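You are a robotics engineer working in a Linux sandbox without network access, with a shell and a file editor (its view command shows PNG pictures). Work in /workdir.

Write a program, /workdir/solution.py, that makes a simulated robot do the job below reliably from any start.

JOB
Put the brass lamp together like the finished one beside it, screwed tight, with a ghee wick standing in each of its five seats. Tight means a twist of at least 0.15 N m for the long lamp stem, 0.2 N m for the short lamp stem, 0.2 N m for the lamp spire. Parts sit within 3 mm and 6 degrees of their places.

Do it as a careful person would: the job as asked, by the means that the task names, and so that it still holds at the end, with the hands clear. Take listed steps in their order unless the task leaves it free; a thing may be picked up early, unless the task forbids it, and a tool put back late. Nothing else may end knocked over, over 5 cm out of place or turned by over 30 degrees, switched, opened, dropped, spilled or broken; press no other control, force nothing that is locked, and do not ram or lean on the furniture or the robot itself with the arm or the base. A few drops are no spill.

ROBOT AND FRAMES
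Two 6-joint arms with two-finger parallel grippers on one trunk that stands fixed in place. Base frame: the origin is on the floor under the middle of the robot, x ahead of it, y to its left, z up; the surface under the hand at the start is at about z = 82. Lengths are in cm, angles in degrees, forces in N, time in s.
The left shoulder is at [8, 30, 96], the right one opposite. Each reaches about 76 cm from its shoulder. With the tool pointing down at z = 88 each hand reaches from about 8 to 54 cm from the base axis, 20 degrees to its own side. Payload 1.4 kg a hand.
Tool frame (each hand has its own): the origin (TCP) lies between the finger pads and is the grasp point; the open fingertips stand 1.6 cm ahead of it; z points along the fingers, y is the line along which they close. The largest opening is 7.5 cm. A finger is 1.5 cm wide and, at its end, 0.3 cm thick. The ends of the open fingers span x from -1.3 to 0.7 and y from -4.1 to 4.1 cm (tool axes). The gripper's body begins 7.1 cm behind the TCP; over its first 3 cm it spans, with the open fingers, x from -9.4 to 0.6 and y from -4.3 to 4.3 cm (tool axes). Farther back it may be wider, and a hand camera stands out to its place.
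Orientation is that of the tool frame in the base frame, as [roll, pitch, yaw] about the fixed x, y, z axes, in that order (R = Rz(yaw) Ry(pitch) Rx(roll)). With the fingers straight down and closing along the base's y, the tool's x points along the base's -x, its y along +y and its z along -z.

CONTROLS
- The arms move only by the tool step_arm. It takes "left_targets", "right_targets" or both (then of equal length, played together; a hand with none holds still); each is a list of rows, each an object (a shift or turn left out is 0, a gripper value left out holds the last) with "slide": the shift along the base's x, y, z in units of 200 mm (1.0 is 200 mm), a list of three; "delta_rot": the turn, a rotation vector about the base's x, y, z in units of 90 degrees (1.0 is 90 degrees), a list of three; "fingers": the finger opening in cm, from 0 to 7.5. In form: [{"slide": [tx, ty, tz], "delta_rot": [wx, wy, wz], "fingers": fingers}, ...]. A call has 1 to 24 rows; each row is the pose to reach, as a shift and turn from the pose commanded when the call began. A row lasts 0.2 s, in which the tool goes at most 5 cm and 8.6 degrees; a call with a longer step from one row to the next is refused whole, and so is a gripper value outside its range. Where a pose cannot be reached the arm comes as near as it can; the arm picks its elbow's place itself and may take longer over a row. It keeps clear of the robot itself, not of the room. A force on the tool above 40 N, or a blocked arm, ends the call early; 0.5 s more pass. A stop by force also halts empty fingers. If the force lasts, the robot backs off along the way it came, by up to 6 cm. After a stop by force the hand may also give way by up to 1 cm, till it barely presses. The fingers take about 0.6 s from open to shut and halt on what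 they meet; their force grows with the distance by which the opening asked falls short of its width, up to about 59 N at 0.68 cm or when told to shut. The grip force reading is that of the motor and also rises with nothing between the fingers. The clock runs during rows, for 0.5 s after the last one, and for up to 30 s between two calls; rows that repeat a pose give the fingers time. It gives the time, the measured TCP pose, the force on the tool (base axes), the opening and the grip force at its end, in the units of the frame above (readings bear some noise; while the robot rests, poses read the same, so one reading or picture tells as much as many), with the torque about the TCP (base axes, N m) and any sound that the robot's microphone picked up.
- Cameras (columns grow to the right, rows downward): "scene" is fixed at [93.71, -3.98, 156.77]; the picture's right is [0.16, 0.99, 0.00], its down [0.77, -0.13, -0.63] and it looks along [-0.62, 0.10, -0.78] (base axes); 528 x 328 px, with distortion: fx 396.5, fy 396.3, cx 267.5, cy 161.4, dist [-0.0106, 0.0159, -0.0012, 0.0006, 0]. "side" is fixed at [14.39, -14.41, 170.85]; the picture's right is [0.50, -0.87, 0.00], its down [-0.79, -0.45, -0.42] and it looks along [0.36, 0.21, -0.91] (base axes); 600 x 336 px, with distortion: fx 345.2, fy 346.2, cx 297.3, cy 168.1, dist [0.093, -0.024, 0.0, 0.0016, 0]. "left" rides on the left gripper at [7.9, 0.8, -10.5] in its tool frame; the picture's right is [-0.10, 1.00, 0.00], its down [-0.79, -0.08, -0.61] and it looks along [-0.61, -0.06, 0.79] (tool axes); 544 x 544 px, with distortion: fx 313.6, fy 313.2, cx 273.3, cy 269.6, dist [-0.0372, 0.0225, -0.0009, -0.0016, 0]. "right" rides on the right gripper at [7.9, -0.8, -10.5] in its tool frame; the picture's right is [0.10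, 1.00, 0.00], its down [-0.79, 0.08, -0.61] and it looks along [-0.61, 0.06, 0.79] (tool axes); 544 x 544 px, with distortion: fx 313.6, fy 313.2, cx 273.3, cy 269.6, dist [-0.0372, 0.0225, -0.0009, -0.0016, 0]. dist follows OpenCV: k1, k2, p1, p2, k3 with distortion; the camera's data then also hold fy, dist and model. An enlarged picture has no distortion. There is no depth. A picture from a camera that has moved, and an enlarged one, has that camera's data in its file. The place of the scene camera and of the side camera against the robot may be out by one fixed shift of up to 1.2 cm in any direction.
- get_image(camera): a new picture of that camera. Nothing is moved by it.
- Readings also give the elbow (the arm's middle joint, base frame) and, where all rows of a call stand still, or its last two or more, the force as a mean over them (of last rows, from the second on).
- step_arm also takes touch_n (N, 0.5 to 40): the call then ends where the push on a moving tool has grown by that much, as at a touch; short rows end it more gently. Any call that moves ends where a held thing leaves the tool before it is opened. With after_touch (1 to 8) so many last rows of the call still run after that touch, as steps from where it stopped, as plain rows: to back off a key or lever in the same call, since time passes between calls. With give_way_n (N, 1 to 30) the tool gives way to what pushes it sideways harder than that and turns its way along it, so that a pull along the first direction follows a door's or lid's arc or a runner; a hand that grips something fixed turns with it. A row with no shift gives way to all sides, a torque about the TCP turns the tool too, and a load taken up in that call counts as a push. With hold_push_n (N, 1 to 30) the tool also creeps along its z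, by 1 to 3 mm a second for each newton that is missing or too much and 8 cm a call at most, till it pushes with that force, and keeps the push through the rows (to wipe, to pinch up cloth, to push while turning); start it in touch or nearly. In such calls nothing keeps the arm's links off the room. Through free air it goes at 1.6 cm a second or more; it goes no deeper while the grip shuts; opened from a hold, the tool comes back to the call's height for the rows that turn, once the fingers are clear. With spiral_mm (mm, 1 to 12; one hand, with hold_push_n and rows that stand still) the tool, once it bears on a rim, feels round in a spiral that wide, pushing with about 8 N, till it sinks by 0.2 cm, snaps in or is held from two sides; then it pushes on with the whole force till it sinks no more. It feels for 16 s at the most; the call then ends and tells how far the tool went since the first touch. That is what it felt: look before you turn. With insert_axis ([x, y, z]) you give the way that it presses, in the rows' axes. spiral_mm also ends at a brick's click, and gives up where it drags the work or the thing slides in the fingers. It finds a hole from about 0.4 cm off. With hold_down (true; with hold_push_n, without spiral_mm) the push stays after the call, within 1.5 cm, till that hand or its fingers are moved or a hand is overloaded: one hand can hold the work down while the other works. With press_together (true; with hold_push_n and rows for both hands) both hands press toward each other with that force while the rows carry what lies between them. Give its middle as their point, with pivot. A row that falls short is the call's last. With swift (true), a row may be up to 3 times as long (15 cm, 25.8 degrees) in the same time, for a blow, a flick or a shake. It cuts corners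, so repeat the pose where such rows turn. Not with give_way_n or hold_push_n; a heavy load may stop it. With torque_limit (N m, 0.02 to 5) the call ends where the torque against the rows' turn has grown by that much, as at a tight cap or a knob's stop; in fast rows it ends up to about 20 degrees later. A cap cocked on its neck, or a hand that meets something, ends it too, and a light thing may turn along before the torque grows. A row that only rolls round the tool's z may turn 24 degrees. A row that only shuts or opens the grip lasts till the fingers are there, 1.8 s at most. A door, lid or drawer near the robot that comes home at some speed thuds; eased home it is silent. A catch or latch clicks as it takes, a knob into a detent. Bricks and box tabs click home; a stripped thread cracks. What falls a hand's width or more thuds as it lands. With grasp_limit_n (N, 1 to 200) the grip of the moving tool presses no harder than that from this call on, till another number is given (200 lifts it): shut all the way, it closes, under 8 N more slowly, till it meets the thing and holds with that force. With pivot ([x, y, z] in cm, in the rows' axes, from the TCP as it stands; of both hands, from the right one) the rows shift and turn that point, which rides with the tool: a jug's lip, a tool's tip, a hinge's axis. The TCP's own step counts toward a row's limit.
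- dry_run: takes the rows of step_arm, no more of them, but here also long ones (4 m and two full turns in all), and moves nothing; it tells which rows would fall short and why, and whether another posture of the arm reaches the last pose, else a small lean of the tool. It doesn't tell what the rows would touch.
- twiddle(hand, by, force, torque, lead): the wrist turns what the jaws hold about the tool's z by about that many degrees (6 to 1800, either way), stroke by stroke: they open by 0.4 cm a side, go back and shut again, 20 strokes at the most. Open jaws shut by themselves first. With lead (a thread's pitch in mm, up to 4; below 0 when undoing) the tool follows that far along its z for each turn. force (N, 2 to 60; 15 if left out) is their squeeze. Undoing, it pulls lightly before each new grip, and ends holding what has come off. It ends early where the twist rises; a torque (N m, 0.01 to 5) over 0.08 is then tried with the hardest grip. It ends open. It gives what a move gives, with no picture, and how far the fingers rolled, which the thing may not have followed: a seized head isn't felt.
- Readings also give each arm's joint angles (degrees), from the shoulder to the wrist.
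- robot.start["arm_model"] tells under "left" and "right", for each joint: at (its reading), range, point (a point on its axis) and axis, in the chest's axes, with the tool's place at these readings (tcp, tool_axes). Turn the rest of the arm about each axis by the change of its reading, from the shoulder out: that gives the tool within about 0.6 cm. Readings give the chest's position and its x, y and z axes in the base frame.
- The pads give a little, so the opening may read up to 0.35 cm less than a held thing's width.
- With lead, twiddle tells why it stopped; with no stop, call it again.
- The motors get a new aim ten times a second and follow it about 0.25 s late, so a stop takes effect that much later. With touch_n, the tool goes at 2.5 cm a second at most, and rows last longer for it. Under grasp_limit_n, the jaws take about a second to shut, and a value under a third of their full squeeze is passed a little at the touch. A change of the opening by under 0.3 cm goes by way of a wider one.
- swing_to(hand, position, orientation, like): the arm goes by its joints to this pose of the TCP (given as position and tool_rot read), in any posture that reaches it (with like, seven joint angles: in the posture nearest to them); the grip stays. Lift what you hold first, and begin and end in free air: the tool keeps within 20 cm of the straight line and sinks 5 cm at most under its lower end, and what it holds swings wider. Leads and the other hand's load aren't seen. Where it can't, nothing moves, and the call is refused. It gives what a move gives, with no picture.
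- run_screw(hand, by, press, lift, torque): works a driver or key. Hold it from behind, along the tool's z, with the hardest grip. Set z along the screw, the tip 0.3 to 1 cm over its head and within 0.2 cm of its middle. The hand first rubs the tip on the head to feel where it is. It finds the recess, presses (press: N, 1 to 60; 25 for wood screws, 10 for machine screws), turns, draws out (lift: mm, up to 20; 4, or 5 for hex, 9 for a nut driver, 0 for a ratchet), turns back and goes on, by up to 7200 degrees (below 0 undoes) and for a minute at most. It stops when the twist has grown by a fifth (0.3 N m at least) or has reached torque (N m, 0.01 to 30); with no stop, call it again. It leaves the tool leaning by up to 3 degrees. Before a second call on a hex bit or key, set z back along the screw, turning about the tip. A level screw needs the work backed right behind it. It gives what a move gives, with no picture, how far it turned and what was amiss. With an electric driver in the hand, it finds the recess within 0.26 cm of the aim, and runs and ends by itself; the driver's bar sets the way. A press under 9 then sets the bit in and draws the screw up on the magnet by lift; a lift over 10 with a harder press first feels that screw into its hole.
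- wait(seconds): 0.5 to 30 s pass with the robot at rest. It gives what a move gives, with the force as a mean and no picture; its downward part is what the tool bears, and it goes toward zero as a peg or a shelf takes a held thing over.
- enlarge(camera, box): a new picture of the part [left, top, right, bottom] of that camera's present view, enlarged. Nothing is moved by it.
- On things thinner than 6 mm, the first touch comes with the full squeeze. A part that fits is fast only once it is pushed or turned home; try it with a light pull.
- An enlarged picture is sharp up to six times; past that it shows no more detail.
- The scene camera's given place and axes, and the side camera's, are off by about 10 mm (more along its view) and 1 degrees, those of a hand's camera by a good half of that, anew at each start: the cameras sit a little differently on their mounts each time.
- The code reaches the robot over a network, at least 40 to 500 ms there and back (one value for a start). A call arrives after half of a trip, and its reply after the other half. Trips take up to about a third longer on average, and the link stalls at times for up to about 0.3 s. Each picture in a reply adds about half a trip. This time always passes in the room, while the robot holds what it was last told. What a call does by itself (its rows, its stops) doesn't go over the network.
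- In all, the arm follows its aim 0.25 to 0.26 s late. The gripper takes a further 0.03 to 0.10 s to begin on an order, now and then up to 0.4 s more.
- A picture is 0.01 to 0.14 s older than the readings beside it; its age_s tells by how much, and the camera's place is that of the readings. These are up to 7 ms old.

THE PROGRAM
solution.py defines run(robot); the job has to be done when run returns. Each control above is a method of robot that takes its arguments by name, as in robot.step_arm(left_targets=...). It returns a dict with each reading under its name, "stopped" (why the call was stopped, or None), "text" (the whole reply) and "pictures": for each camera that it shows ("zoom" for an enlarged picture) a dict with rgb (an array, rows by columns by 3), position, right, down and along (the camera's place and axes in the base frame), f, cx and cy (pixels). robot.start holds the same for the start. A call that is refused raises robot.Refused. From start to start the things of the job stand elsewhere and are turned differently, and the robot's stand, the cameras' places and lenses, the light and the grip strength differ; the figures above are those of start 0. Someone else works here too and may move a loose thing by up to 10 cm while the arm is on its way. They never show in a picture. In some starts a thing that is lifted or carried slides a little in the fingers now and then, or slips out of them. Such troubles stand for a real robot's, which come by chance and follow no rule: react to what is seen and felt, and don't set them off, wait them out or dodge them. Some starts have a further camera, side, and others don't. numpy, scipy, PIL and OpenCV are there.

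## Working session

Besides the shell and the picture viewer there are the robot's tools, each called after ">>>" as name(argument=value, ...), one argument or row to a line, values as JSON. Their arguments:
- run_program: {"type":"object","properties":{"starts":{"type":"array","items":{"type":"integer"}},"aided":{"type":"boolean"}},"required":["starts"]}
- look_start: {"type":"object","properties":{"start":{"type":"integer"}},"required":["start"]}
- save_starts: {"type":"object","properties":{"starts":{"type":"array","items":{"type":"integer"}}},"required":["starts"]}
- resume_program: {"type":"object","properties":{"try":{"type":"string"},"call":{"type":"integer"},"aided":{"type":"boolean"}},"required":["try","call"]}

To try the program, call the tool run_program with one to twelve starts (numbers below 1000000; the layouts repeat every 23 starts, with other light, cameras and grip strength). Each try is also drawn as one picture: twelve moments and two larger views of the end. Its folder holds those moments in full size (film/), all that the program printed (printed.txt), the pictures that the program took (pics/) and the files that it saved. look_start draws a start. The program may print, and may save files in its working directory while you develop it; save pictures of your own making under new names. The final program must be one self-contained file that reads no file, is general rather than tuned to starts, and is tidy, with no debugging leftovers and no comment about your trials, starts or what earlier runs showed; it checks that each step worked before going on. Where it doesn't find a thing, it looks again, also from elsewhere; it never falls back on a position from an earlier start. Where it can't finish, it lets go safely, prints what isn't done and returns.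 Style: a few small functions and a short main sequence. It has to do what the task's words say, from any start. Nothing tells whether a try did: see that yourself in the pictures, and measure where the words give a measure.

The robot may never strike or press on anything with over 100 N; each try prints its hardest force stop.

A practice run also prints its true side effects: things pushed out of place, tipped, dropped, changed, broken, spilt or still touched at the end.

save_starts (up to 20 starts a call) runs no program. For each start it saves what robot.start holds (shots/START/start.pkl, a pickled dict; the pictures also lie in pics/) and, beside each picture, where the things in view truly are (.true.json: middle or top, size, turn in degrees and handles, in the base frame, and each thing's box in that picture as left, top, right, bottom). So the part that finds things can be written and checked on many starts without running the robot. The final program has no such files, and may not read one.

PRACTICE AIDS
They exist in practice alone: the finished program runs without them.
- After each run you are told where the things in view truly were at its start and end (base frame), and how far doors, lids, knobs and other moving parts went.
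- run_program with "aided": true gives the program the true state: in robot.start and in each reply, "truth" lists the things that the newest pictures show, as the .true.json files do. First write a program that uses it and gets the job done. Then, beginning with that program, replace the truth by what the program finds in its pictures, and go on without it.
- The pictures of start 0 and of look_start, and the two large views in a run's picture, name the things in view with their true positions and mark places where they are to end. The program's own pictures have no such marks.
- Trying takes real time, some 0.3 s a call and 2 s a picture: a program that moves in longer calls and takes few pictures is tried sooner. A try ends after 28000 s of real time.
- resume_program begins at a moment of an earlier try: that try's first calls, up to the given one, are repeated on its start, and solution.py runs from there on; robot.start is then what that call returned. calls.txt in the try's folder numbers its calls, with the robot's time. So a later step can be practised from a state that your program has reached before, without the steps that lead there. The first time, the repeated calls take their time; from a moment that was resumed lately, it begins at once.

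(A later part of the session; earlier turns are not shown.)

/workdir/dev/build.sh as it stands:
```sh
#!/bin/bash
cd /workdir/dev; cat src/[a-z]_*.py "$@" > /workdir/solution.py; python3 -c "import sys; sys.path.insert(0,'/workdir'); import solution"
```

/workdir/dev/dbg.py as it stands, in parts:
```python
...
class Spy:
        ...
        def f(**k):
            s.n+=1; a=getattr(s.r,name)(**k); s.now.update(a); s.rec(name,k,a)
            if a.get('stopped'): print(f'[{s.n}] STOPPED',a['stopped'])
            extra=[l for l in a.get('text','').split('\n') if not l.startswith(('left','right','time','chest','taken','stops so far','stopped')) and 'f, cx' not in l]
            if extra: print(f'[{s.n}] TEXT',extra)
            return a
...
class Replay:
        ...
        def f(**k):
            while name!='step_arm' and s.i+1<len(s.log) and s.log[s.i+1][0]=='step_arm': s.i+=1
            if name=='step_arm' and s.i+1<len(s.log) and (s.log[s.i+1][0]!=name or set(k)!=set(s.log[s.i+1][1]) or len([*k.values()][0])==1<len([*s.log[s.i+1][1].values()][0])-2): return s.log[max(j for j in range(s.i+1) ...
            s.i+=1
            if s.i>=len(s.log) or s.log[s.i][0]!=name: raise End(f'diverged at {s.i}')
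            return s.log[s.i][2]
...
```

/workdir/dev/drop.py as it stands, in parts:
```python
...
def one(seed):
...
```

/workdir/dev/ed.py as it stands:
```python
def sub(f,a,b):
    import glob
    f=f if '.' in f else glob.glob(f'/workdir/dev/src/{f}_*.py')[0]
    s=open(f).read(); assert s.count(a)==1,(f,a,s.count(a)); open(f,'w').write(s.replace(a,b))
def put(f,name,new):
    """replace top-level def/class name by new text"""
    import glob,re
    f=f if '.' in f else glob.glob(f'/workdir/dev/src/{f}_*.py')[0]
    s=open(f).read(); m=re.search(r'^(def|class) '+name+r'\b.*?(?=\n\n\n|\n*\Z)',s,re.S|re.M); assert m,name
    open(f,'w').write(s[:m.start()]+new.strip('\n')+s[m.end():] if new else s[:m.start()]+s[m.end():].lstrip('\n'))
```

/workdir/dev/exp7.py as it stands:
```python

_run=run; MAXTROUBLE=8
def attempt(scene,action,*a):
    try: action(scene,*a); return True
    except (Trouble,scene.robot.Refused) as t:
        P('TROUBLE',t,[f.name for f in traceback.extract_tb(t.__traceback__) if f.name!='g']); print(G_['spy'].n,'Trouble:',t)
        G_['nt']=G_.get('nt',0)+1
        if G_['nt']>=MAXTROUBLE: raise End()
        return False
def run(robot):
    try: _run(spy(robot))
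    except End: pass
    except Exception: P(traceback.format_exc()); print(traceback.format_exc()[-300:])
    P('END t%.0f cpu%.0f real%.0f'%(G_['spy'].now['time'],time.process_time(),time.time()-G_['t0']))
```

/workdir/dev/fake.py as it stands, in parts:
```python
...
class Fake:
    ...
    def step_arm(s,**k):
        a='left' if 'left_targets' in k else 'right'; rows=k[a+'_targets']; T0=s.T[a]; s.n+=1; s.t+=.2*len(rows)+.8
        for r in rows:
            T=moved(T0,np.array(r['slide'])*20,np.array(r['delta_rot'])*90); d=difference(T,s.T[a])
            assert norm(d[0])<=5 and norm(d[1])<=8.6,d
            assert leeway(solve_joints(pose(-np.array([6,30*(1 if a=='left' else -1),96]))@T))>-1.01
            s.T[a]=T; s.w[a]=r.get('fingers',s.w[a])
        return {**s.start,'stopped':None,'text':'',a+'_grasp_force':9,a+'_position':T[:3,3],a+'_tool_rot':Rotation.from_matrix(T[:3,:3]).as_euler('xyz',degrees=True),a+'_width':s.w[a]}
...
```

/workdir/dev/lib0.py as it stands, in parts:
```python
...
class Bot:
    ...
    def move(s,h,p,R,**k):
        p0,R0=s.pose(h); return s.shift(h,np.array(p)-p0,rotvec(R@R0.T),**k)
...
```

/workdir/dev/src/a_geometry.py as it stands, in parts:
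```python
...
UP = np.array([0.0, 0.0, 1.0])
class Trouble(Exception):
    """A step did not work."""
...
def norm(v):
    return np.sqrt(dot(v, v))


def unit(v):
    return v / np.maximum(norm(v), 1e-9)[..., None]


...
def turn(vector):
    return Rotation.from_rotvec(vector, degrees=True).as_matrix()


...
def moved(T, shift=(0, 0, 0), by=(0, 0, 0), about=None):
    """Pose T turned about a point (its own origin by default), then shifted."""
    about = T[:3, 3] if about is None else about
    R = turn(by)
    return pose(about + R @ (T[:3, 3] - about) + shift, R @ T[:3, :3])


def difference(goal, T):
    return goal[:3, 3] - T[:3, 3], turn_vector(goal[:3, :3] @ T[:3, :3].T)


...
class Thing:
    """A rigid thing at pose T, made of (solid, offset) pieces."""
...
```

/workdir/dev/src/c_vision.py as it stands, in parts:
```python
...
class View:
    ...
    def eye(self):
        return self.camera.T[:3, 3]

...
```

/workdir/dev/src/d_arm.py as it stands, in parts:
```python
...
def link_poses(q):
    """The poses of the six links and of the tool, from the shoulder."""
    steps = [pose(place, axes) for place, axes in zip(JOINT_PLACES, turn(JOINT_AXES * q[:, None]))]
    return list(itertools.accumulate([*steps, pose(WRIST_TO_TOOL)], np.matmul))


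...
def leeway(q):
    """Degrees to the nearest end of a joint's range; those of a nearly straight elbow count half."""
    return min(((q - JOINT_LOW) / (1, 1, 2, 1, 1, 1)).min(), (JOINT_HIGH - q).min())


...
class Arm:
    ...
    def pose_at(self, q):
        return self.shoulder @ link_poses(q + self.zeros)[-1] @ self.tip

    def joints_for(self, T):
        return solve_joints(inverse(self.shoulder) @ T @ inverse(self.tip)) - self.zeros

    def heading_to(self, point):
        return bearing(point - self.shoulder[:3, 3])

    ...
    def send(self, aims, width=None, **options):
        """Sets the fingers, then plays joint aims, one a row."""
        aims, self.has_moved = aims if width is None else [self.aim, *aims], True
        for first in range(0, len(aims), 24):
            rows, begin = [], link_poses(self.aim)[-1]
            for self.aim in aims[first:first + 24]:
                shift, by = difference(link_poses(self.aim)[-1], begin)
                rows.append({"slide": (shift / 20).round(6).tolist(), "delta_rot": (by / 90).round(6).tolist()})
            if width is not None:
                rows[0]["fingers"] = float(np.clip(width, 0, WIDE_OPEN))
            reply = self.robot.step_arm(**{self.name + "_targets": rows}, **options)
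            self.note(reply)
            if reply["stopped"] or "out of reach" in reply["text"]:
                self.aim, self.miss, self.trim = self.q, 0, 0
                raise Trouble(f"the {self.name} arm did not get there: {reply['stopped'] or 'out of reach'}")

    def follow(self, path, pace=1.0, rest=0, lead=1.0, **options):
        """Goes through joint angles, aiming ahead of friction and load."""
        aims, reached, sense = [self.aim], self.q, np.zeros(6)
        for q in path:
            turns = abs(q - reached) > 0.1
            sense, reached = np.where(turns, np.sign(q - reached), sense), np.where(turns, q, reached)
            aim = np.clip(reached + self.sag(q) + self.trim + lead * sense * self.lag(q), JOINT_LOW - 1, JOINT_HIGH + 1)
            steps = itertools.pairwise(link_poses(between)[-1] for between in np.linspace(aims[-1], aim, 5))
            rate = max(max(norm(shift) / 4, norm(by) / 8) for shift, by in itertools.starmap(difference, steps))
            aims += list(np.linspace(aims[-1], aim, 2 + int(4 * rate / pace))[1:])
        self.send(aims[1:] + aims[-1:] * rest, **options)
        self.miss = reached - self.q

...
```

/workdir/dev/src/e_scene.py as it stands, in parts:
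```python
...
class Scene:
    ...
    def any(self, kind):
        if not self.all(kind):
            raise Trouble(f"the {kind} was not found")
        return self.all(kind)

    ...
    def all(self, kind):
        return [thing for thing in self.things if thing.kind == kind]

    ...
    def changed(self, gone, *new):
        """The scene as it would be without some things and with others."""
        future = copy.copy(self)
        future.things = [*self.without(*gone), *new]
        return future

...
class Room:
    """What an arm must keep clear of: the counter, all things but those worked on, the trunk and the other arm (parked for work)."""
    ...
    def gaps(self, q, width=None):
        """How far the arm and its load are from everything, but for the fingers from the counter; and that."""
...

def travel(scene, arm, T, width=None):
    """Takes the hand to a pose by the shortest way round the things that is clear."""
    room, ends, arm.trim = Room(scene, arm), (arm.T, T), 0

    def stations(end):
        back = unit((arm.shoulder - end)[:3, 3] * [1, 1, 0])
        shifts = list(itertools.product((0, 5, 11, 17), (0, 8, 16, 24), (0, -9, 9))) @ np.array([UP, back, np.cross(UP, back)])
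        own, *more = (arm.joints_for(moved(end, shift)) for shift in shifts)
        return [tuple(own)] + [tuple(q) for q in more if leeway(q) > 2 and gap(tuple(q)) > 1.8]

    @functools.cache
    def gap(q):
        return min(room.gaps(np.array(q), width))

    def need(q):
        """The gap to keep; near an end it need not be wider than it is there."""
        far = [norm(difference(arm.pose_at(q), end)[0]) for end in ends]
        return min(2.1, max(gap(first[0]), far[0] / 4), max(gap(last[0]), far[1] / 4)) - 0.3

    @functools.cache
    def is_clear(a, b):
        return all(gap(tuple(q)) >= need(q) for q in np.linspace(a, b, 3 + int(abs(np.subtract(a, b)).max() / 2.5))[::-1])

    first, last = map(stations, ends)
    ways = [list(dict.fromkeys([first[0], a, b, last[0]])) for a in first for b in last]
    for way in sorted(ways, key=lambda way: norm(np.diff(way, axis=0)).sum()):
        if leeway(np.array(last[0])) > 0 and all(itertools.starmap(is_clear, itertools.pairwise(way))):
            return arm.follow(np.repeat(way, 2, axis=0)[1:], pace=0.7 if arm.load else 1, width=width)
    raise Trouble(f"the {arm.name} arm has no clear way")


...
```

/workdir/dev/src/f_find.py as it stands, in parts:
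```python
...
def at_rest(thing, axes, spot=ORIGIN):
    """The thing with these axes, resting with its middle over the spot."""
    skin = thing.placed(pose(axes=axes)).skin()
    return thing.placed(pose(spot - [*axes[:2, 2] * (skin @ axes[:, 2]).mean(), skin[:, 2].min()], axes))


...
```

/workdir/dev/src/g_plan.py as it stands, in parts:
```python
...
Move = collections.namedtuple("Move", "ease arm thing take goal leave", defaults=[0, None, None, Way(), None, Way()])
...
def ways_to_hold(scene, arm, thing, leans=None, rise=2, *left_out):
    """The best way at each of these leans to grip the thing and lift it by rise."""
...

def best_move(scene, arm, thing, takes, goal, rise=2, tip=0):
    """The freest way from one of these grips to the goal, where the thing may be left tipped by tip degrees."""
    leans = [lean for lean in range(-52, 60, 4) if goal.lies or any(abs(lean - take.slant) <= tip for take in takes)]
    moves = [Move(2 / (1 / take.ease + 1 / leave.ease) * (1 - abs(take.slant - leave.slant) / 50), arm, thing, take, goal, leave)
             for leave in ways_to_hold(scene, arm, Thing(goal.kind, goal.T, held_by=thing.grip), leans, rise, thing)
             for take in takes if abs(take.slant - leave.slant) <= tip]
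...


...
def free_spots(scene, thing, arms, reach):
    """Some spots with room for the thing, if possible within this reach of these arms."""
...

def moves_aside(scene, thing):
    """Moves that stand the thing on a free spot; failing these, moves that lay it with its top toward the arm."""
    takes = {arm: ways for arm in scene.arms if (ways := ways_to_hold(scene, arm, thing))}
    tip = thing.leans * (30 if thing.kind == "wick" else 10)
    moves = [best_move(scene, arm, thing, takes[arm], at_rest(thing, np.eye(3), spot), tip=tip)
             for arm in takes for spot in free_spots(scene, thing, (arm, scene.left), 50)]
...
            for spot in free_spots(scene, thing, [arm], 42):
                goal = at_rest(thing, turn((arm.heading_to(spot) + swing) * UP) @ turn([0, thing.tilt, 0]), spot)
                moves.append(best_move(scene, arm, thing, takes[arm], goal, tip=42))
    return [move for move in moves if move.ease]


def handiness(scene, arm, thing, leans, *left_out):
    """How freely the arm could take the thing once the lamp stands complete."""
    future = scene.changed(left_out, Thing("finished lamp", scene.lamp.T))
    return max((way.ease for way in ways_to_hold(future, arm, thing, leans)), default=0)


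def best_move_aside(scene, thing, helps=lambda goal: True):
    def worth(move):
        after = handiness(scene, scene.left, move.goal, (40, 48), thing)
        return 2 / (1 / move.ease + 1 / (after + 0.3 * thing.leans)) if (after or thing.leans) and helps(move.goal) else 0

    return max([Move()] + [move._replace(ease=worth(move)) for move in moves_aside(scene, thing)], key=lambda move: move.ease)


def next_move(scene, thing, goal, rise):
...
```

```bash
cd /workdir/dev && python3 - <<'E'
from ed import *
sub('g','''    if thing.lies and not any(move.ease > 0.2 for move in moves):
        for arm, swing in itertools.product(takes, (120, -120, 85, -85)):
            for spot in free_spots(scene, thing, [arm], 42):
                goal = at_rest(thing, turn((arm.heading_to(spot) + swing) * UP)''','''    for swing in (120, 85):
        if not thing.lies or any(move.ease > 0.2 for move in moves):
            break
        for arm, side in itertools.product(takes, (1, -1)):
            for spot in free_spots(scene, thing, [arm], 42):
                goal = at_rest(thing, turn((arm.heading_to(spot) + side * swing) * UP)''')
sub('d','''            rows, begin = [], link_poses(self.aim)[-1]
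            for self.aim in aims[first:first + 24]:
                shift, by = difference(link_poses(self.aim)[-1], begin)
''','''            rows = []
            for aim in aims[first:first + 24]:
                shift, by = difference(link_poses(aim)[-1], link_poses(self.aim)[-1])
''')
sub('d','''            reply = self.robot.step_arm(**{self.name + "_targets": rows}, **options)
''','''            reply = self.robot.step_arm(**{self.name + "_targets": rows}, **options)
            self.aim = aim
''')
sub('d','np.linspace(aims[-1], aim, 5))','np.linspace(aims[-1], aim, 13))')
sub('d','2 + int(4 * rate / pace)','2 + int(12 * rate / pace)')
E
./build.sh dbg.py; (OMP_NUM_THREADS=1 timeout 560 python3 drop.py > drop.out); wc -l drop.out; grep -c ^OK drop.out; grep -v ^OK drop.out | cut -c1-250; grep "^OK.*\((0\.[01])\|/0\.[01]\)" drop.out | cut -c1-200
```

```text
62 drop.out
55
FAIL  be gripped where it was 7 wick at[53.  8.] off[-20, -84] r[52, 60] near lamp 1.9 L10 rollr-176Dl40e1.3 rolll-136sl30e1.6 rolll-136sl30e1.6 rolll-136sl30e1.6 cpu25
FAIL g stem lies out of reach 8 long stem at[ 67. -20.] off[132, 83] r[79, 61] near dish 10.0 L41 rollr-178Dl35e1.4 cpu2
FAIL  be gripped where it was 23 wick at[47.  8.] off[-25, -96] r[46, 56] near wick 8.7 L17 wiL12>-8/0.9* wiL36>36* wiL36>36* wiL36>36* wiL36>36* wiL36>36* wiL36>36* rolll-51Dl35e1.5 wiL36>36* wiL36>36* wiL36>36* wiL36>36* wiL36>36* wiL36>36* wiL36>3
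FAIL  spire lies out of reach 34 spire at[65. 16.] off[-63, -114] r[60, 75] near lamp 1.7 L9  cpu2
FAIL  be gripped where it was 42 spire at[51. 28.] off[-7, -61] r[45, 73] near lamp 2.2 L9 rolll-99Dl40e0.8 rolll-99Dl30e1.6 rolll-99Dl30e1.6 rolll81Dl30e1.6 cpu7
FAIL ght arm has no clear way 45 short stem at[38. 19.] off[-60, -136] r[34, 58] near spire 4.9 L14 shR36>-40(0.2)* cpu5
FAIL eft arm has no clear way 59 wick at[51. 19.] off[71, 10] r[46, 66] near lamp 3.0 L10 wiL-32>4/0.8* cpu9
OK 4 long stem at[46. 12.] off[3, -67] r[44, 58] near lamp 1.3 L7 loL36>36(0.0)/1.0* loL-20>4(0.7)* loL16>32* loR52>-44/0.8* loL36 cpu40
OK 16 long stem at[59. 22.] off[75, 22] r[53, 74] near lamp 1.9 L7 loL-24>-24(0.0)/0.6* loL40>-48(0.5)/0.4* loL36 cpu10
OK 19 wick at[41. 31.] off[-27, -86] r[35, 70] near lamp 2.2 L9 wiL52>52(0.0)/0.5* wiL-8>0(0.8)* wiL48>-40/1.0* wiL56/1.0 cpu18
OK 26 spire at[46. 10.] off[-137, 153] r[45, 57] near lamp 1.8 L9 spL-36>48(0.0)* spL40 cpu8
OK 28 long stem at[47. 17.] off[136, 69] r[43, 62] near lamp 2.3 L8 loL16>16(0.0)* loR48>-40* loL36 cpu14
OK 40 long stem at[50. -4.] off[114, 45] r[55, 51] near dish 2.8 L25 diR52(0.7)/0.0* loL48>-40(0.8)/0.6* loL36 cpu4
```

```bash
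cd /workdir/dev && python3 - <<'E'
from ed import *
put('g','moves_aside','''def standing_moves(scene, thing):
    """Moves that stand the thing on a free spot."""
    tip = thing.leans * (30 if thing.kind == "wick" else 10)
    return [move for arm in scene.arms if (takes := ways_to_hold(scene, arm, thing))
            for spot in free_spots(scene, thing, (arm, scene.left), 50)
            if (move := best_move(scene, arm, thing, takes, at_rest(thing, np.eye(3), spot), tip=tip)).ease]


def laying_move(scene, thing):
    """A move that lays a lying thing so that it can be stood up next."""
    best = Move()
    for arm, swing in itertools.product(scene.arms, (120, -120, 85, -85, 0)):
        takes, axes = ways_to_hold(scene, arm, thing), turn(swing * UP) @ turn([0, thing.tilt, 0])
        goals = [at_rest(thing, turn(arm.heading_to(spot) * UP) @ axes, spot) for spot in free_spots(scene, thing, [arm], 42)]
        move = freest(best_move(scene, arm, thing, takes, goal, tip=42) for goal in goals[:5] if takes)
        if move.ease > best.ease:
            after = freest(standing_moves(scene.changed([thing], move.goal), move.goal))
            best = freest([best, move._replace(ease=min(move.ease, after.ease + move.ease / 50))])
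    return best
''')
put('g','best_move_aside','''def best_move_aside(scene, thing, helps=lambda goal: True):
    def worth(move):
        after = handiness(scene, scene.left, move.goal, (40, 48), thing)
        return 2 / (1 / move.ease + 1 / (after + 0.3 * thing.leans)) if (after or thing.leans) and helps(move.goal) else 0

    best = freest(move._replace(ease=worth(move)) for move in standing_moves(scene, thing))
    return freest([best, laying_move(scene, thing)]) if thing.lies and best.ease < 0.35 else best
''')
sub('g','''def best_move(''','''def freest(moves):
    return max([Move(), *moves], key=lambda move: move.ease)


def best_move(''')
sub('g','''    moves = [Move(2 / (1 / take.ease + 1 / leave.ease) * (1 - abs(take.slant - leave.slant) / 50), arm, thing, take, goal, leave)
             for leave in ways_to_hold(scene, arm, Thing(goal.kind, goal.T, held_by=thing.grip), leans, rise, thing)
             for take in takes if abs(take.slant - leave.slant) <= tip]
    return max([Move(), *moves], key=lambda move: move.ease)
''','''    leaves = ways_to_hold(scene, arm, Thing(goal.kind, goal.T, held_by=thing.grip), leans, rise, thing)
    return freest(Move(2 / (1 / take.ease + 1 / leave.ease) * (1 - tipped / 50), arm, thing, take, goal, leave)
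                  for leave in leaves for take in takes if (tipped := abs(take.slant - leave.slant)) <= tip)
''')
E
./build.sh dbg.py; cat > t34.py <<'E'
from drop import *
_t=S.travel
def t(sc,arm,T,w=None):
    try: _t(sc,arm,T,w)
    except Trouble:
        print([f.name for f in traceback.extract_stack()][-4:]); R=Room(sc,arm)
        for q in np.linspace(arm.q,arm.joints_for(T),9): print(q.round(),arm.pose_at(q)[:3,3],np.round(R.gaps(q,w),1),round(leeway(q)))
        for E in (arm.T,T):
            print([(round(min(R.gaps(q,w)),1),round(leeway(q))) for h in (0,1,2,3,5,11,17) for q in [arm.joints_for(moved(E,h*UP))]])
        raise
S.travel=t
for s in sys.argv[1:]: print(one(int(s)))
E
python3 t34.py 45 59 23 4| cut -c1-250
```

```text
['co', 'carry_out', 'put_down', 't']
[ 54.  54.  57.  37.  18. -26.] [37.56 18.22 86.34] [-0.1  2.7] 14
[ 55.  52.  61.  38.  10. -35.] [37.76 16.45 85.  ] [0. 1.] 17
[ 57.  51.  66.  38.   2. -45.] [37.92 14.56 84.13] [-0.4 -0. ] 19
[ 59.  49.  70.  38.  -5. -54.] [38.04 12.65 83.72] [-0.5 -0.5] 21
[ 60.  48.  75.  38. -13. -64.] [38.07 10.79 83.74] [-0.3 -0.4] 23
[ 62.  46.  79.  38. -20. -73.] [38.    9.08 84.12] [-0.7 -0.1] 25
[ 63.  45.  83.  38. -28. -83.] [37.8   7.55 84.81] [0.1 0.7] 28
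[ 65.  43.  88.  38. -36. -92.] [37.45  6.24 85.72] [1.5 1.8] 26
[  67.   42.   92.   38.  -43. -101.] [36.93  5.15 86.77] [3.  3.2] 17
[(np.float64(-0.1), 14), (np.float64(-0.0), 14), (np.float64(-0.2), 13), (np.float64(0.0), 12), (np.float64(1.6), 9), (np.float64(4.6), -7), (6.0, -7)]
[(np.float64(3.0), 17), (np.float64(3.5), 17), (np.float64(3.6), 17), (np.float64(3.8), 17), (np.float64(3.5), 17), (np.float64(2.7), 17), (np.float64(2.9), 16)]
FAIL ght arm has no clear way 45 short stem at[38. 19.] off[-60, -136] r[34, 58] near spire 4.9 L14 shR36>-40(0.2)* cpu5
OK 59 wick at[51. 19.] off[71, 10] r[46, 66] near lamp 3.0 L10 wiL-32>-8/0.7* wiR48>-40/1.0* wiL56 cpu27
OK 23 wick at[47.  8.] off[-25, -96] r[46, 56] near wick 8.7 L17 wiL12>-8/0.9* wiR36>36* wiR48>-40/1.0* wiL56 cpu50
OK 4 long stem at[46. 12.] off[3, -67] r[44, 58] near lamp 1.3 L7 loL36>36(0.0)/0.8* loR40>-48(0.5)/0.4* loL36 cpu23
```

```bash
cd /workdir/dev && python3 - <<'E'
from ed import *
put('e','travel','''def travel(scene, arm, T, width=None):
    """Takes the hand to a pose by the shortest way round the things that is clear."""
    room, ends, arm.trim = Room(scene, arm), (arm.T, T), 0

    def stations(end):
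        back = unit((arm.shoulder - end)[:3, 3] * [1, 1, 0])
        shifts = list(itertools.product((0, 5, 11, 17), (0, 8, 16, 24), (0, -9, 9))) @ np.array([UP, back, np.cross(UP, back)])
        own, *more = (arm.joints_for(moved(end, shift)) for shift in shifts)
        return [tuple(own)] + [tuple(q) for q in more if leeway(q) > 2 and gap(tuple(q)) > 1.8]

    @functools.cache
    def gap(q):
        return min(room.gaps(np.array(q), width))

    def need(q, berth):
        """The gap to keep; near an end it need not be wider than it is there."""
        near = [berth * norm(difference(arm.pose_at(q), end)[0]) / 8.4 for end in ends]
        return min(berth, max(gap(first[0]), near[0]), max(gap(last[0]), near[1])) - 0.3

    @functools.cache
    def is_clear(a, b, berth):
        return all(gap(tuple(q)) >= need(q, berth) for q in np.linspace(b, a, 3 + int(abs(np.subtract(a, b)).max() / 2.5)))

    first, last = map(stations, ends)
    ways = [list(dict.fromkeys([first[0], a, b, last[0]])) for a in first for b in last]
    for berth, way in itertools.product((2.1, 0.8), sorted(ways, key=lambda way: norm(np.diff(way, axis=0)).sum())):
        if leeway(np.array(last[0])) > 0 and all(is_clear(a, b, berth) for a, b in itertools.pairwise(way)):
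            return arm.follow(np.repeat(way, 2, axis=0)[1:], pace=berth / (3 if arm.load else 2.1), width=width)
    raise Trouble(f"the {arm.name} arm has no clear way")
''')
E
./build.sh dbg.py; OMP_NUM_THREADS=1 python3 drop.py 45 16 | cut -c1-200;  OMP_NUM_THREADS=1 python3 fake.py 3 6 12 22 13 1 9 17| cut -c1-400;  ./build.sh dbg.py dbg2.py exp7.py
```

```text
OK 45 short stem at[38. 19.] off[-60, -136] r[34, 58] near spire 4.9 L14 shR36>-40(0.2)* shL36 cpu6
OK 16 long stem at[59. 22.] off[75, 22] r[53, 74] near lamp 1.9 L7 loL-24>-24(0.0)/0.8* loR44>-44(0.6)* loL36 cpu21
3: rollr-136Dl60e0.5 !!the long stem could not be gripped where it was ['mount', 'bring'] rollr-136Dl45e1.3 !!the long stem could not be gripped where it was ['mount', 'bring'] coR36* loR48>48(0.4)/0.7* loL52>-44(0.9)/0.3* loL36 [40 68] coL36 shL40 [40 112] diL36 spL44 [48 120] wiL48/0.6 [T48 68] wiL48/0.6 wiL48 wiL52 wiL36>36(1.0)* wiR52>-40/1.0* wiL52/0.6 OK [0.23 0.31] d22.9 b10.2 t580 cpu76
6: spR44>-40(0.4)* loR44* loL48 [40 120] coR36* coL44(0.9) shL36 [40 120] diL48 spL44 [56 120] wiL56/0.7 [T48 98] wiL48/0.6 wiL56 wiL52 wiL48/0.6 OK [0.29 0.31] d25.5 b6.5 t463 cpu27
12: spL36* loR-36>52(0.6)* loL36 [40 120] coL44(0.7) shL36 [40 120] diL36 spL40 [40 120] wiL44/0.6 [T40 75] wiL48/0.6 wiL48 wiL52 wiL48>-40/1.0* wiL44/0.6 OK [-0.03  0.16] d22.1 b5.6 t461 cpu29
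22: loR36* loL36 [32 120] coL48(0.9) shL36 [40 75] diL36 spL48 [48 120] wiL48/0.5 [T48 60] wiL44/0.6 wiL48 wiR36* wiL44 wiR28>28* wiR48>-40/1.0* wiL56/0.6 OK [0.2  0.38] d21.3 b8.6 t495 cpu51
13: loL48(0.9) [40 90] coL40(0.9) shL36 [40 120] diL36 spL40 [40 120] wiL44/0.6 [T40 90] wiL48/0.6 wiL48 wiL48 wiL40>40* wiL48>-40/1.0* wiL44/0.6 OK [0.28 0.44] d22.8 b11.3 t427 cpu46
1: loL40 [40 120] coL32 shL36 [40 112] diL36 spL44 [40 120] wiL56/0.7 [T40 90] wiL44/0.6 wiL52 wiL52 wiR4>4* wiL48>-40/1.0* wiL40/0.6 OK [0.19 0.17] d23.0 b10.2 t451 cpu51
9: loR36* loL32 [32 120] coL44(1.0) shL36 [32 120] diL40 spL44 [48 105] wiL48/0.6 [T48 90] wiL48/0.6 wiL48 wiR36>36/1.0* wiL48>-36* wiL48 wiR48>-40(1.0)/1.0* wiL52/0.6 OK [ 0.69 -0.54] d20.8 b5.7 t502 cpu65
17: loR36* loL36 [32 120] coR36* coL36 shL36 [32 112] diL52 spL40 [40 120] wiL48/0.7 [T40 90] wiL40/0.6 wiL48 wiL52(0.7) wiR44>-36* wiL52/0.6 OK [ 0.47 -0.71] d20.7 b13.6 t484 cpu30
```

```bash
cd /workdir/dev && python3 - <<'E'
from ed import *
sub('g','best.ease < 0.35','best.ease < 0.25')
E
./build.sh dbg.py dbg2.py exp7.py; python3 -c "import sys; sys.path.insert(0,'/workdir'); import solution"
```

```text
(no output)
```

>>> run_program(
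  starts=[119,121,122,123,126,127,129,130],
  aided=true,
)

```text
start 119: the program ran to its end; ended at 1785 s after 1065 calls; force stops 0; side effects: none; picture: runs/027_start119/film.png
truly, at the start (base frame, cm): lamp foot middle [47.4, 19.1, 84.2], turned -10.0 degrees; lamp collar middle [47.5, -14.0, 83.6], turned -90.0 degrees; oil dish middle [50.9, -2.2, 84.2], turned -70.0 degrees; ghee wick middle [29.1, 4.3, 82.8], turned -24.0 degrees; ghee wick middle [35.0, -1.0, 84.5], turned -90.0 degrees; ghee wick middle [31.2, -3.1, 83.6], turned -155.0 degrees; ghee wick middle [30.9, -11.8, 83.9], turned 70.0 degrees; ghee wick middle [33.6, -17.9, 84.5], turned 175.0 degrees; long lamp stem middle [56.5, -14.8, 87.7], turned -90.0 degrees; short lamp stem middle [36.6, 10.6, 86.3], turned -96.0 degrees; lamp spire middle [41.0, 2.0, 86.4], turned -90.0 degrees; finished brass lamp middle [51.0, 45.3, 95.1], turned -93.0 degrees; lamp board middle [46.5, -6.0, 82.4], turned -90.0 degrees; milk pan middle [70.0, -34.0, 86.9], turned -110.0 degrees; garlic bulb middle [51.0, -60.0, 84.6], turned -50.0 degrees; left burner knob middle [71.6, 37.0, 87.3], turned to 0.0 degrees (shut 0.0, open 180.0)
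truly, at the end (base frame, cm): lamp foot middle [50.1, 19.7, 84.2], turned 114.0 degrees; lamp collar middle [50.1, 19.7, 93.0], turned -155.0 degrees; oil dish middle [50.2, 20.3, 99.8], turned 163.0 degrees; ghee wick middle [51.7, 15.3, 100.8], turned 37.0 degrees; ghee wick middle [46.4, 22.3, 100.8], turned -70.0 degrees; ghee wick middle [54.7, 19.8, 100.8], turned 128.0 degrees; ghee wick middle [46.5, 16.8, 100.8], turned -178.0 degrees; ghee wick middle [51.5, 24.1, 100.8], turned -134.0 degrees; long lamp stem middle [50.1, 19.7, 90.1], turned 94.0 degrees; short lamp stem middle [50.1, 19.7, 98.0], turned -166.0 degrees; lamp spire middle [50.1, 19.7, 104.6], turned 115.0 degrees; finished brass lamp middle [51.0, 45.3, 95.1], turned -93.0 degrees; lamp board middle [46.5, -6.0, 82.4], turned -90.0 degrees
truly, parts that move: left burner knob turns from 0 (shut) to 180 (open) degrees: 0 at the start, 0 to 0 on the way, 0 at the end; right store cupboard door turns from 0 (shut) to 108 (open) degrees: 0 at the start, 0 to 0 on the way, 0 at the end; right burner knob turns from 0 (shut) to 180 (open) degrees: 0 at the start, 0 to 0 on the way, 0 at the end; left store cupboard door turns from 0 (shut) to 108 (open) degrees: 0 at the start, 0 to 0 on the way, 0 at the end; lighter button slides from 0 (shut) to 14 (open) mm: -0 at the start, -0 to -0 on the way, -0 at the end
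75 Trouble: the long stem slipped
566 Trouble: the spire slipped
[567] STOPPED stopped in row 3 (left hand): the held thing left the tool; the commanded pose is now the measured one
567 Trouble: the left arm did not get there: stopped in row 3 (left hand): the held thing left the tool; the commanded pose is now the measured one
The lamp is put together and its wicks are set.

start 121: the program ran to its end; ended at 1718 s after 994 calls; force stops 0; side effects: none; picture: runs/027_start121/film.png
truly, at the start (base frame, cm): lamp foot middle [52.6, 18.3, 84.2], turned -179.0 degrees; lamp collar middle [57.5, -14.0, 83.6], turned -90.0 degrees; oil dish middle [60.9, -2.2, 84.2], turned -70.0 degrees; ghee wick middle [42.6, 23.6, 83.6], turned 114.0 degrees; ghee wick middle [41.8, 18.3, 83.6], turned 166.0 degrees; ghee wick middle [45.0, -6.0, 84.5], turned -90.0 degrees; ghee wick middle [40.6, -9.7, 83.6], turned 34.0 degrees; ghee wick middle [45.0, -16.0, 84.5], turned -90.0 degrees; long lamp stem middle [66.5, -14.8, 87.7], turned -90.0 degrees; short lamp stem middle [38.4, -3.1, 86.3], turned 6.0 degrees; lamp spire middle [46.0, 12.7, 83.6], turned 6.0 degrees; finished brass lamp middle [58.5, 43.4, 95.1], turned -94.0 degrees; onion middle [58.0, -53.0, 85.9], turned -90.0 degrees; lamp board middle [56.5, -6.0, 82.4], turned -90.0 degrees; ginger root middle [51.0, -59.0, 83.4], turned -10.0 degrees; garlic bulb middle [61.0, -60.0, 84.6], turned -50.0 degrees
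truly, at the end (base frame, cm): lamp foot middle [53.5, 18.0, 84.2], turned 87.0 degrees; lamp collar middle [53.4, 18.0, 93.0], turned 28.0 degrees; oil dish middle [54.1, 17.9, 99.8], turned 77.0 degrees; ghee wick middle [49.2, 16.2, 100.8], turned 141.0 degrees; ghee wick middle [53.9, 13.5, 100.8], turned 175.0 degrees; ghee wick middle [50.6, 21.5, 100.8], turned -95.0 degrees; ghee wick middle [57.9, 17.0, 100.8], turned -66.0 degrees; ghee wick middle [55.8, 21.9, 100.8], turned -64.0 degrees; long lamp stem middle [53.5, 18.0, 90.1], turned -153.0 degrees; short lamp stem middle [53.5, 18.0, 98.0], turned 53.0 degrees; lamp spire middle [53.5, 18.0, 104.6], turned -6.0 degrees; finished brass lamp middle [58.5, 43.4, 95.1], turned -94.0 degrees; lamp board middle [56.5, -6.0, 82.4], turned -90.0 degrees; onion middle [58.0, -53.0, 85.9], turned -90.0 degrees
truly, parts that move: right store cupboard door turns from 0 (shut) to 108 (open) degrees: 0 at the start, 0 to 0 on the way, 0 at the end; right burner knob turns from 0 (shut) to 180 (open) degrees: 0 at the start, 0 to 0 on the way, 0 at the end; lighter button slides from 0 (shut) to 14 (open) mm: -0 at the start, -0 to -0 on the way, -0 at the end; left burner knob turns from 0 (shut) to 180 (open) degrees: 0 at the start, 0 to 0 on the way, 0 at the end; left store cupboard door turns from 0 (shut) to 108 (open) degrees: 0 at the start, 0 to 0 on the way, 0 at the end; right pot cupboard door turns from 0 (shut) to 108 (open) degrees: 0 at the start, 0 to 0 on the way, 0 at the end
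[273] STOPPED stopped in row 6 (right hand): the held thing left the tool; the commanded pose is now the measured one
274 Trouble: the right arm did not get there: stopped in row 6 (right hand): the held thing left the tool; the commanded pose is now the measured one
The lamp is put together and its wicks are set.

start 122: the program ran to its end; ended at 1563 s after 949 calls; force stops 0; side effects: none; picture: runs/027_start122/film.png
truly, at the start (base frame, cm): lamp foot middle [57.1, 17.0, 84.2], turned 177.0 degrees; lamp collar middle [52.5, -14.0, 83.6], turned -90.0 degrees; oil dish middle [55.9, -2.2, 84.2], turned -70.0 degrees; ghee wick middle [40.0, 10.2, 83.6], turned -4.0 degrees; ghee wick middle [40.0, -1.0, 84.5], turned -90.0 degrees; ghee wick middle [39.1, -7.0, 84.5], turned -170.0 degrees; ghee wick middle [39.0, -15.1, 84.5], turned 15.0 degrees; ghee wick middle [39.4, -22.8, 83.6], turned -37.0 degrees; long lamp stem middle [40.6, 4.4, 87.7], turned 30.0 degrees; short lamp stem middle [46.0, -6.5, 87.2], turned -90.0 degrees; lamp spire middle [37.7, 22.4, 85.5], turned -11.0 degrees; finished brass lamp middle [57.4, 33.8, 95.1], turned -83.0 degrees; onion middle [53.0, -53.0, 85.9], turned -90.0 degrees; lamp board middle [51.5, -6.0, 82.4], turned -90.0 degrees; ginger root middle [46.0, -59.0, 83.4], turned -10.0 degrees; garlic bulb middle [56.0, -60.0, 84.6], turned -50.0 degrees
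truly, at the end (base frame, cm): lamp foot middle [54.3, 14.4, 84.2], turned 24.0 degrees; lamp collar middle [54.3, 14.5, 93.0], turned 19.0 degrees; oil dish middle [54.7, 15.0, 99.8], turned 146.0 degrees; ghee wick middle [50.1, 12.9, 100.8], turned 30.0 degrees; ghee wick middle [58.7, 12.9, 100.8], turned -142.0 degrees; ghee wick middle [51.6, 18.0, 100.8], turned -170.0 degrees; ghee wick middle [57.1, 18.2, 100.8], turned 38.0 degrees; ghee wick middle [54.6, 9.7, 100.8], turned 25.0 degrees; long lamp stem middle [54.3, 14.4, 90.1], turned -73.0 degrees; short lamp stem middle [54.3, 14.4, 98.0], turned -53.0 degrees; lamp spire middle [54.3, 14.4, 104.6], turned 159.0 degrees; finished brass lamp middle [57.4, 33.8, 95.1], turned -83.0 degrees; lamp board middle [51.5, -6.0, 82.4], turned -90.0 degrees; onion middle [53.0, -53.0, 85.9], turned -90.0 degrees; ginger root middle [46.0, -59.0, 83.4], turned -10.0 degrees
truly, parts that move: right burner knob turns from 0 (shut) to 180 (open) degrees: 0 at the start, 0 to 0 on the way, 0 at the end; left store cupboard door turns from 0 (shut) to 108 (open) degrees: 0 at the start, 0 to 0 on the way, 0 at the end; lighter button slides from 0 (shut) to 14 (open) mm: -0 at the start, -0 to -0 on the way, -0 at the end; left burner knob turns from 0 (shut) to 180 (open) degrees: 0 at the start, 0 to 0 on the way, 0 at the end; right pot cupboard door turns from 0 (shut) to 108 (open) degrees: 0 at the start, 0 to 0 on the way, 0 at the end; right store cupboard door turns from 0 (shut) to 108 (open) degrees: 0 at the start, 0 to 0 on the way, 0 at the end
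The lamp is put together and its wicks are set.

start 123: the program ran to its end; ended at 1599 s after 998 calls; force stops 0; side effects: none; picture: runs/027_start123/film.png
truly, at the start (base frame, cm): lamp foot middle [51.3, 17.0, 84.2], turned -113.0 degrees; lamp collar middle [52.5, -19.0, 83.6], turned -90.0 degrees; oil dish middle [55.9, -7.2, 84.2], turned -70.0 degrees; ghee wick middle [38.5, 17.5, 83.6], turned -9.0 degrees; ghee wick middle [42.9, -0.9, 84.5], turned -1.0 degrees; ghee wick middle [34.1, -9.1, 83.6], turned 7.0 degrees; ghee wick middle [41.8, -14.8, 84.5], turned 174.0 degrees; ghee wick middle [45.1, -31.2, 83.6], turned 179.0 degrees; long lamp stem middle [61.5, -19.8, 87.7], turned -90.0 degrees; short lamp stem middle [46.0, -11.5, 87.2], turned -90.0 degrees; lamp spire middle [35.9, -1.0, 85.5], turned 6.0 degrees; finished brass lamp middle [50.6, 40.9, 95.1], turned -120.0 degrees; lamp board middle [51.5, -11.0, 82.4], turned -90.0 degrees; onion middle [53.0, -58.0, 85.9], turned -90.0 degrees; ginger root middle [46.0, -64.0, 83.4], turned -10.0 degrees; left burner knob middle [76.6, 32.0, 87.3], turned to 0.0 degrees (shut 0.0, open 180.0)
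truly, at the end (base frame, cm): lamp foot middle [52.4, 17.2, 84.2], turned 89.0 degrees; lamp collar middle [52.4, 17.3, 93.0], turned 68.0 degrees; oil dish middle [52.4, 16.6, 99.8], turned 10.0 degrees; ghee wick middle [57.0, 16.5, 100.8], turned -80.0 degrees; ghee wick middle [49.1, 20.5, 100.8], turned -9.0 degrees; ghee wick middle [54.4, 21.4, 100.8], turned 35.0 degrees; ghee wick middle [48.4, 15.0, 100.8], turned -115.0 degrees; ghee wick middle [53.3, 12.6, 100.8], turned -83.0 degrees; long lamp stem middle [52.4, 17.2, 90.1], turned 167.0 degrees; short lamp stem middle [52.4, 17.2, 98.0], turned 14.0 degrees; lamp spire middle [52.4, 17.2, 104.6], turned 31.0 degrees; finished brass lamp middle [50.6, 40.9, 95.1], turned -120.0 degrees; lamp board middle [51.5, -11.0, 82.4], turned -90.0 degrees
truly, parts that move: left burner knob turns from 0 (shut) to 180 (open) degrees: 0 at the start, 0 to 0 on the way, 0 at the end; right burner knob turns from 0 (shut) to 180 (open) degrees: 0 at the start, 0 to 0 on the way, 0 at the end; left store cupboard door turns from 0 (shut) to 108 (open) degrees: 0 at the start, 0 to 0 on the way, 0 at the end; lighter button slides from 0 (shut) to 14 (open) mm: -0 at the start, -0 to -0 on the way, -0 at the end; right pot cupboard door turns from 0 (shut) to 108 (open) degrees: 0 at the start, 0 to 0 on the way, 0 at the end; right store cupboard door turns from 0 (shut) to 108 (open) degrees: 0 at the start, 0 to 0 on the way, 0 at the end
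The lamp is put together and its wicks are set.

start 126: the program ran to its end; ended at 2134 s after 1173 calls; force stops 0; side effects: none; picture: runs/027_start126/film.png
truly, at the start (base frame, cm): lamp foot middle [56.4, 14.1, 84.2], turned 176.0 degrees; lamp collar middle [52.5, -19.0, 83.6], turned -90.0 degrees; oil dish middle [55.9, -7.2, 84.2], turned -70.0 degrees; ghee wick middle [40.5, 17.4, 83.6], turned -153.0 degrees; ghee wick middle [43.0, 1.3, 84.5], turned -76.0 degrees; ghee wick middle [43.1, -9.6, 84.5], turned -9.0 degrees; ghee wick middle [33.7, -16.6, 83.6], turned 76.0 degrees; ghee wick middle [40.0, -21.0, 84.5], turned -90.0 degrees; long lamp stem middle [61.5, -19.8, 87.7], turned -90.0 degrees; short lamp stem middle [46.1, 21.0, 86.3], turned 175.0 degrees; lamp spire middle [46.2, 14.2, 85.5], turned 72.0 degrees; lamp board middle [51.5, -11.0, 82.4], turned -90.0 degrees; finished brass lamp middle [53.9, 33.3, 95.1], turned -92.0 degrees; onion middle [53.0, -58.0, 85.9], turned -90.0 degrees; ginger root middle [46.0, -64.0, 83.4], turned -10.0 degrees; milk pan middle [75.0, -39.0, 86.9], turned -110.0 degrees
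truly, at the end (base frame, cm): lamp foot middle [53.4, 12.4, 84.2], turned 31.0 degrees; lamp collar middle [53.4, 12.5, 93.0], turned -29.0 degrees; oil dish middle [53.3, 11.7, 99.8], turned 0.0 degrees; ghee wick middle [57.6, 11.1, 100.8], turned 55.0 degrees; ghee wick middle [56.1, 16.1, 100.8], turned -67.0 degrees; ghee wick middle [49.1, 10.9, 100.8], turned 46.0 degrees; ghee wick middle [50.7, 16.2, 100.8], turned 84.0 degrees; ghee wick middle [53.5, 7.8, 100.8], turned -50.0 degrees; long lamp stem middle [53.4, 12.4, 90.1], turned 176.0 degrees; short lamp stem middle [53.4, 12.4, 98.0], turned 178.0 degrees; lamp spire middle [53.4, 12.4, 104.6], turned 71.0 degrees; finished brass lamp middle [53.9, 33.3, 95.1], turned -92.0 degrees; lamp board middle [51.5, -11.0, 82.4], turned -90.0 degrees; onion middle [53.0, -58.0, 85.9], turned -90.0 degrees
truly, parts that move: right burner knob turns from 0 (shut) to 180 (open) degrees: 0 at the start, 0 to 0 on the way, 0 at the end; left store cupboard door turns from 0 (shut) to 108 (open) degrees: 0 at the start, 0 to 0 on the way, 0 at the end; right store cupboard door turns from 0 (shut) to 108 (open) degrees: 0 at the start, 0 to 0 on the way, 0 at the end; lighter button slides from 0 (shut) to 14 (open) mm: -0 at the start, -0 to -0 on the way, -0 at the end; left burner knob turns from 0 (shut) to 180 (open) degrees: 0 at the start, 0 to 0 on the way, 0 at the end; right pot cupboard door turns from 0 (shut) to 108 (open) degrees: 0 at the start, 0 to 0 on the way, 0 at the end
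1088 Trouble: the wick is not where it was expected
The lamp is put together and its wicks are set.

start 127: the program ran to its end; ended at 1954 s after 1017 calls; force stops 0; side effects: none; picture: runs/027_start127/film.png
truly, at the start (base frame, cm): lamp foot middle [46.8, 23.8, 84.2], turned 4.0 degrees; lamp collar middle [53.3, -8.1, 83.6], turned -93.0 degrees; oil dish middle [57.1, 3.5, 84.2], turned -73.0 degrees; ghee wick middle [35.0, 13.9, 83.6], turned -126.0 degrees; ghee wick middle [40.1, 7.7, 84.5], turned -57.0 degrees; ghee wick middle [34.8, 3.6, 83.6], turned -42.0 degrees; ghee wick middle [35.4, -8.2, 82.8], turned -154.0 degrees; ghee wick middle [38.5, -16.4, 83.6], turned 18.0 degrees; long lamp stem middle [44.3, -23.0, 83.6], turned -163.0 degrees; short lamp stem middle [37.0, 21.8, 86.3], turned 16.0 degrees; lamp spire middle [58.0, 20.7, 85.5], turned -96.0 degrees; finished brass lamp middle [56.2, 43.3, 95.1], turned -56.0 degrees; onion middle [53.0, -48.0, 85.9], turned -90.0 degrees; ginger root middle [46.0, -54.0, 83.4], turned -10.0 degrees; garlic bulb middle [56.0, -55.0, 84.6], turned -50.0 degrees; lamp board middle [52.6, -0.1, 82.4], turned -93.0 degrees
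truly, at the end (base frame, cm): lamp foot middle [47.0, 23.8, 84.2], turned 65.0 degrees; lamp collar middle [47.0, 23.8, 93.0], turned 134.0 degrees; oil dish middle [47.6, 23.7, 99.8], turned 91.0 degrees; ghee wick middle [43.3, 26.4, 100.8], turned -139.0 degrees; ghee wick middle [43.4, 20.9, 100.8], turned -1.0 degrees; ghee wick middle [48.4, 28.1, 100.8], turned 8.0 degrees; ghee wick middle [48.6, 19.3, 100.8], turned -115.0 degrees; ghee wick middle [51.5, 23.8, 100.8], turned -73.0 degrees; long lamp stem middle [47.0, 23.8, 90.1], turned 100.0 degrees; short lamp stem middle [47.0, 23.8, 98.0], turned -129.0 degrees; lamp spire middle [47.0, 23.8, 104.6], turned 51.0 degrees; finished brass lamp middle [56.2, 43.3, 95.1], turned -56.0 degrees; onion middle [53.0, -48.0, 85.9], turned -90.0 degrees; ginger root middle [46.0, -54.0, 83.4], turned -10.0 degrees; lamp board middle [52.6, -0.1, 82.4], turned -93.0 degrees
truly, parts that move: right burner knob turns from 0 (shut) to 180 (open) degrees: 0 at the start, 0 to 0 on the way, 0 at the end; lighter button slides from 0 (shut) to 14 (open) mm: -0 at the start, -0 to -0 on the way, -0 at the end; left burner knob turns from 0 (shut) to 180 (open) degrees: 0 at the start, 0 to 0 on the way, 0 at the end; left store cupboard door turns from 0 (shut) to 108 (open) degrees: 0 at the start, 0 to 0 on the way, 0 at the end; right store cupboard door turns from 0 (shut) to 108 (open) degrees: 0 at the start, 0 to 0 on the way, 0 at the end
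784 Trouble: the wick has moved
The lamp is put together and its wicks are set.

start 129: the program ran to its end; ended at 1660 s after 944 calls; force stops 0; side effects: none; picture: runs/027_start129/film.png
truly, at the start (base frame, cm): lamp foot middle [46.4, 16.7, 84.2], turned -87.0 degrees; lamp collar middle [53.9, -14.8, 83.6], turned -3.0 degrees; oil dish middle [63.6, 2.5, 84.2], turned -97.0 degrees; ghee wick middle [42.7, 5.4, 84.5], turned 71.0 degrees; ghee wick middle [41.0, -0.4, 83.6], turned -159.0 degrees; ghee wick middle [44.0, -4.7, 84.5], turned 100.0 degrees; ghee wick middle [40.4, -9.1, 83.6], turned -13.0 degrees; ghee wick middle [47.0, -25.7, 83.6], turned -50.0 degrees; long lamp stem middle [48.2, 3.4, 87.7], turned -128.0 degrees; short lamp stem middle [60.7, 17.4, 86.3], turned -6.0 degrees; lamp spire middle [60.5, -10.2, 86.4], turned 89.0 degrees; finished brass lamp middle [58.9, 35.7, 95.1], turned -115.0 degrees; onion middle [58.0, -53.0, 85.9], turned -90.0 degrees; lamp board middle [56.5, -6.0, 82.4], turned -90.0 degrees; ginger root middle [51.0, -59.0, 83.4], turned -10.0 degrees; garlic bulb middle [61.0, -60.0, 84.6], turned -50.0 degrees
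truly, at the end (base frame, cm): lamp foot middle [47.1, 17.1, 84.2], turned -132.0 degrees; lamp collar middle [47.1, 17.1, 93.0], turned 150.0 degrees; oil dish middle [46.4, 16.8, 99.8], turned -70.0 degrees; ghee wick middle [47.3, 12.4, 100.8], turned 27.0 degrees; ghee wick middle [49.8, 20.9, 100.8], turned -147.0 degrees; ghee wick middle [44.3, 20.8, 100.8], turned 99.0 degrees; ghee wick middle [51.4, 15.7, 100.8], turned -130.0 degrees; ghee wick middle [42.9, 15.5, 100.8], turned 34.0 degrees; long lamp stem middle [47.1, 17.1, 90.1], turned -159.0 degrees; short lamp stem middle [47.1, 17.1, 98.0], turned 89.0 degrees; lamp spire middle [47.1, 17.1, 104.6], turned 132.0 degrees; finished brass lamp middle [58.9, 35.7, 95.1], turned -115.0 degrees; lamp board middle [56.5, -6.0, 82.4], turned -90.0 degrees; onion middle [58.0, -53.0, 85.9], turned -90.0 degrees
truly, parts that move: right burner knob turns from 0 (shut) to 180 (open) degrees: 0 at the start, 0 to 0 on the way, 0 at the end; left burner knob turns from 0 (shut) to 180 (open) degrees: 0 at the start, 0 to 0 on the way, 0 at the end; lighter button slides from 0 (shut) to 14 (open) mm: -0 at the start, -0 to -0 on the way, -0 at the end; left store cupboard door turns from 0 (shut) to 108 (open) degrees: 0 at the start, 0 to 0 on the way, 0 at the end; right store cupboard door turns from 0 (shut) to 108 (open) degrees: 0 at the start, 0 to 0 on the way, 0 at the end
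The lamp is put together and its wicks are set.

start 130: the program ran to its end; ended at 2000 s after 1113 calls; force stops 0; side effects: none; picture: runs/027_start130/film.png
truly, at the start (base frame, cm): lamp foot middle [57.4, 21.3, 84.2], turned -131.0 degrees; lamp collar middle [52.5, -14.0, 83.6], turned -90.0 degrees; oil dish middle [54.5, 0.5, 84.2], turned -75.0 degrees; ghee wick middle [36.2, 8.9, 83.6], turned -176.0 degrees; ghee wick middle [40.0, -1.0, 84.5], turned -90.0 degrees; ghee wick middle [40.0, -6.0, 84.5], turned -90.0 degrees; ghee wick middle [38.1, -10.1, 84.5], turned -141.0 degrees; ghee wick middle [43.9, -23.2, 83.6], turned -108.0 degrees; long lamp stem middle [61.5, -14.8, 87.7], turned -90.0 degrees; short lamp stem middle [45.3, 19.7, 86.3], turned -86.0 degrees; lamp spire middle [34.5, 1.7, 85.5], turned 53.0 degrees; finished brass lamp middle [48.9, 42.0, 95.1], turned -88.0 degrees; onion middle [53.0, -53.0, 85.9], turned -90.0 degrees; lamp board middle [51.5, -6.0, 82.4], turned -90.0 degrees; milk pan middle [75.0, -34.0, 86.9], turned -110.0 degrees; left burner knob middle [76.6, 37.0, 87.3], turned to 0.0 degrees (shut 0.0, open 180.0)
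truly, at the end (base frame, cm): lamp foot middle [54.5, 18.5, 84.2], turned -142.0 degrees; lamp collar middle [54.6, 18.5, 93.0], turned 99.0 degrees; oil dish middle [54.7, 17.8, 99.8], turned 21.0 degrees; ghee wick middle [59.2, 18.6, 100.8], turned 131.0 degrees; ghee wick middle [55.8, 22.9, 100.8], turned -77.0 degrees; ghee wick middle [50.8, 21.0, 100.8], turned -81.0 degrees; ghee wick middle [50.9, 15.6, 100.8], turned -79.0 degrees; ghee wick middle [56.1, 14.1, 100.8], turned -45.0 degrees; long lamp stem middle [54.5, 18.5, 90.1], turned -53.0 degrees; short lamp stem middle [54.5, 18.5, 98.0], turned 63.0 degrees; lamp spire middle [54.5, 18.5, 104.6], turned 128.0 degrees; finished brass lamp middle [48.9, 42.0, 95.1], turned -88.0 degrees; lamp board middle [51.5, -6.0, 82.4], turned -90.0 degrees
truly, parts that move: left burner knob turns from 0 (shut) to 180 (open) degrees: 0 at the start, 0 to 0 on the way, 0 at the end; right store cupboard door turns from 0 (shut) to 108 (open) degrees: 0 at the start, 0 to 0 on the way, 0 at the end; right burner knob turns from 0 (shut) to 180 (open) degrees: 0 at the start, 0 to 0 on the way, 0 at the end; lighter button slides from 0 (shut) to 14 (open) mm: -0 at the start, -0 to -0 on the way, -0 at the end; left store cupboard door turns from 0 (shut) to 108 (open) degrees: 0 at the start, 0 to 0 on the way, 0 at the end
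[445] STOPPED stopped in row 8 (left hand): the held thing left the tool; the commanded pose is now the measured one
446 Trouble: the left arm did not get there: stopped in row 8 (left hand): the held thing left the tool; the commanded pose is now the measured one
The lamp is put together and its wicks are set.
```

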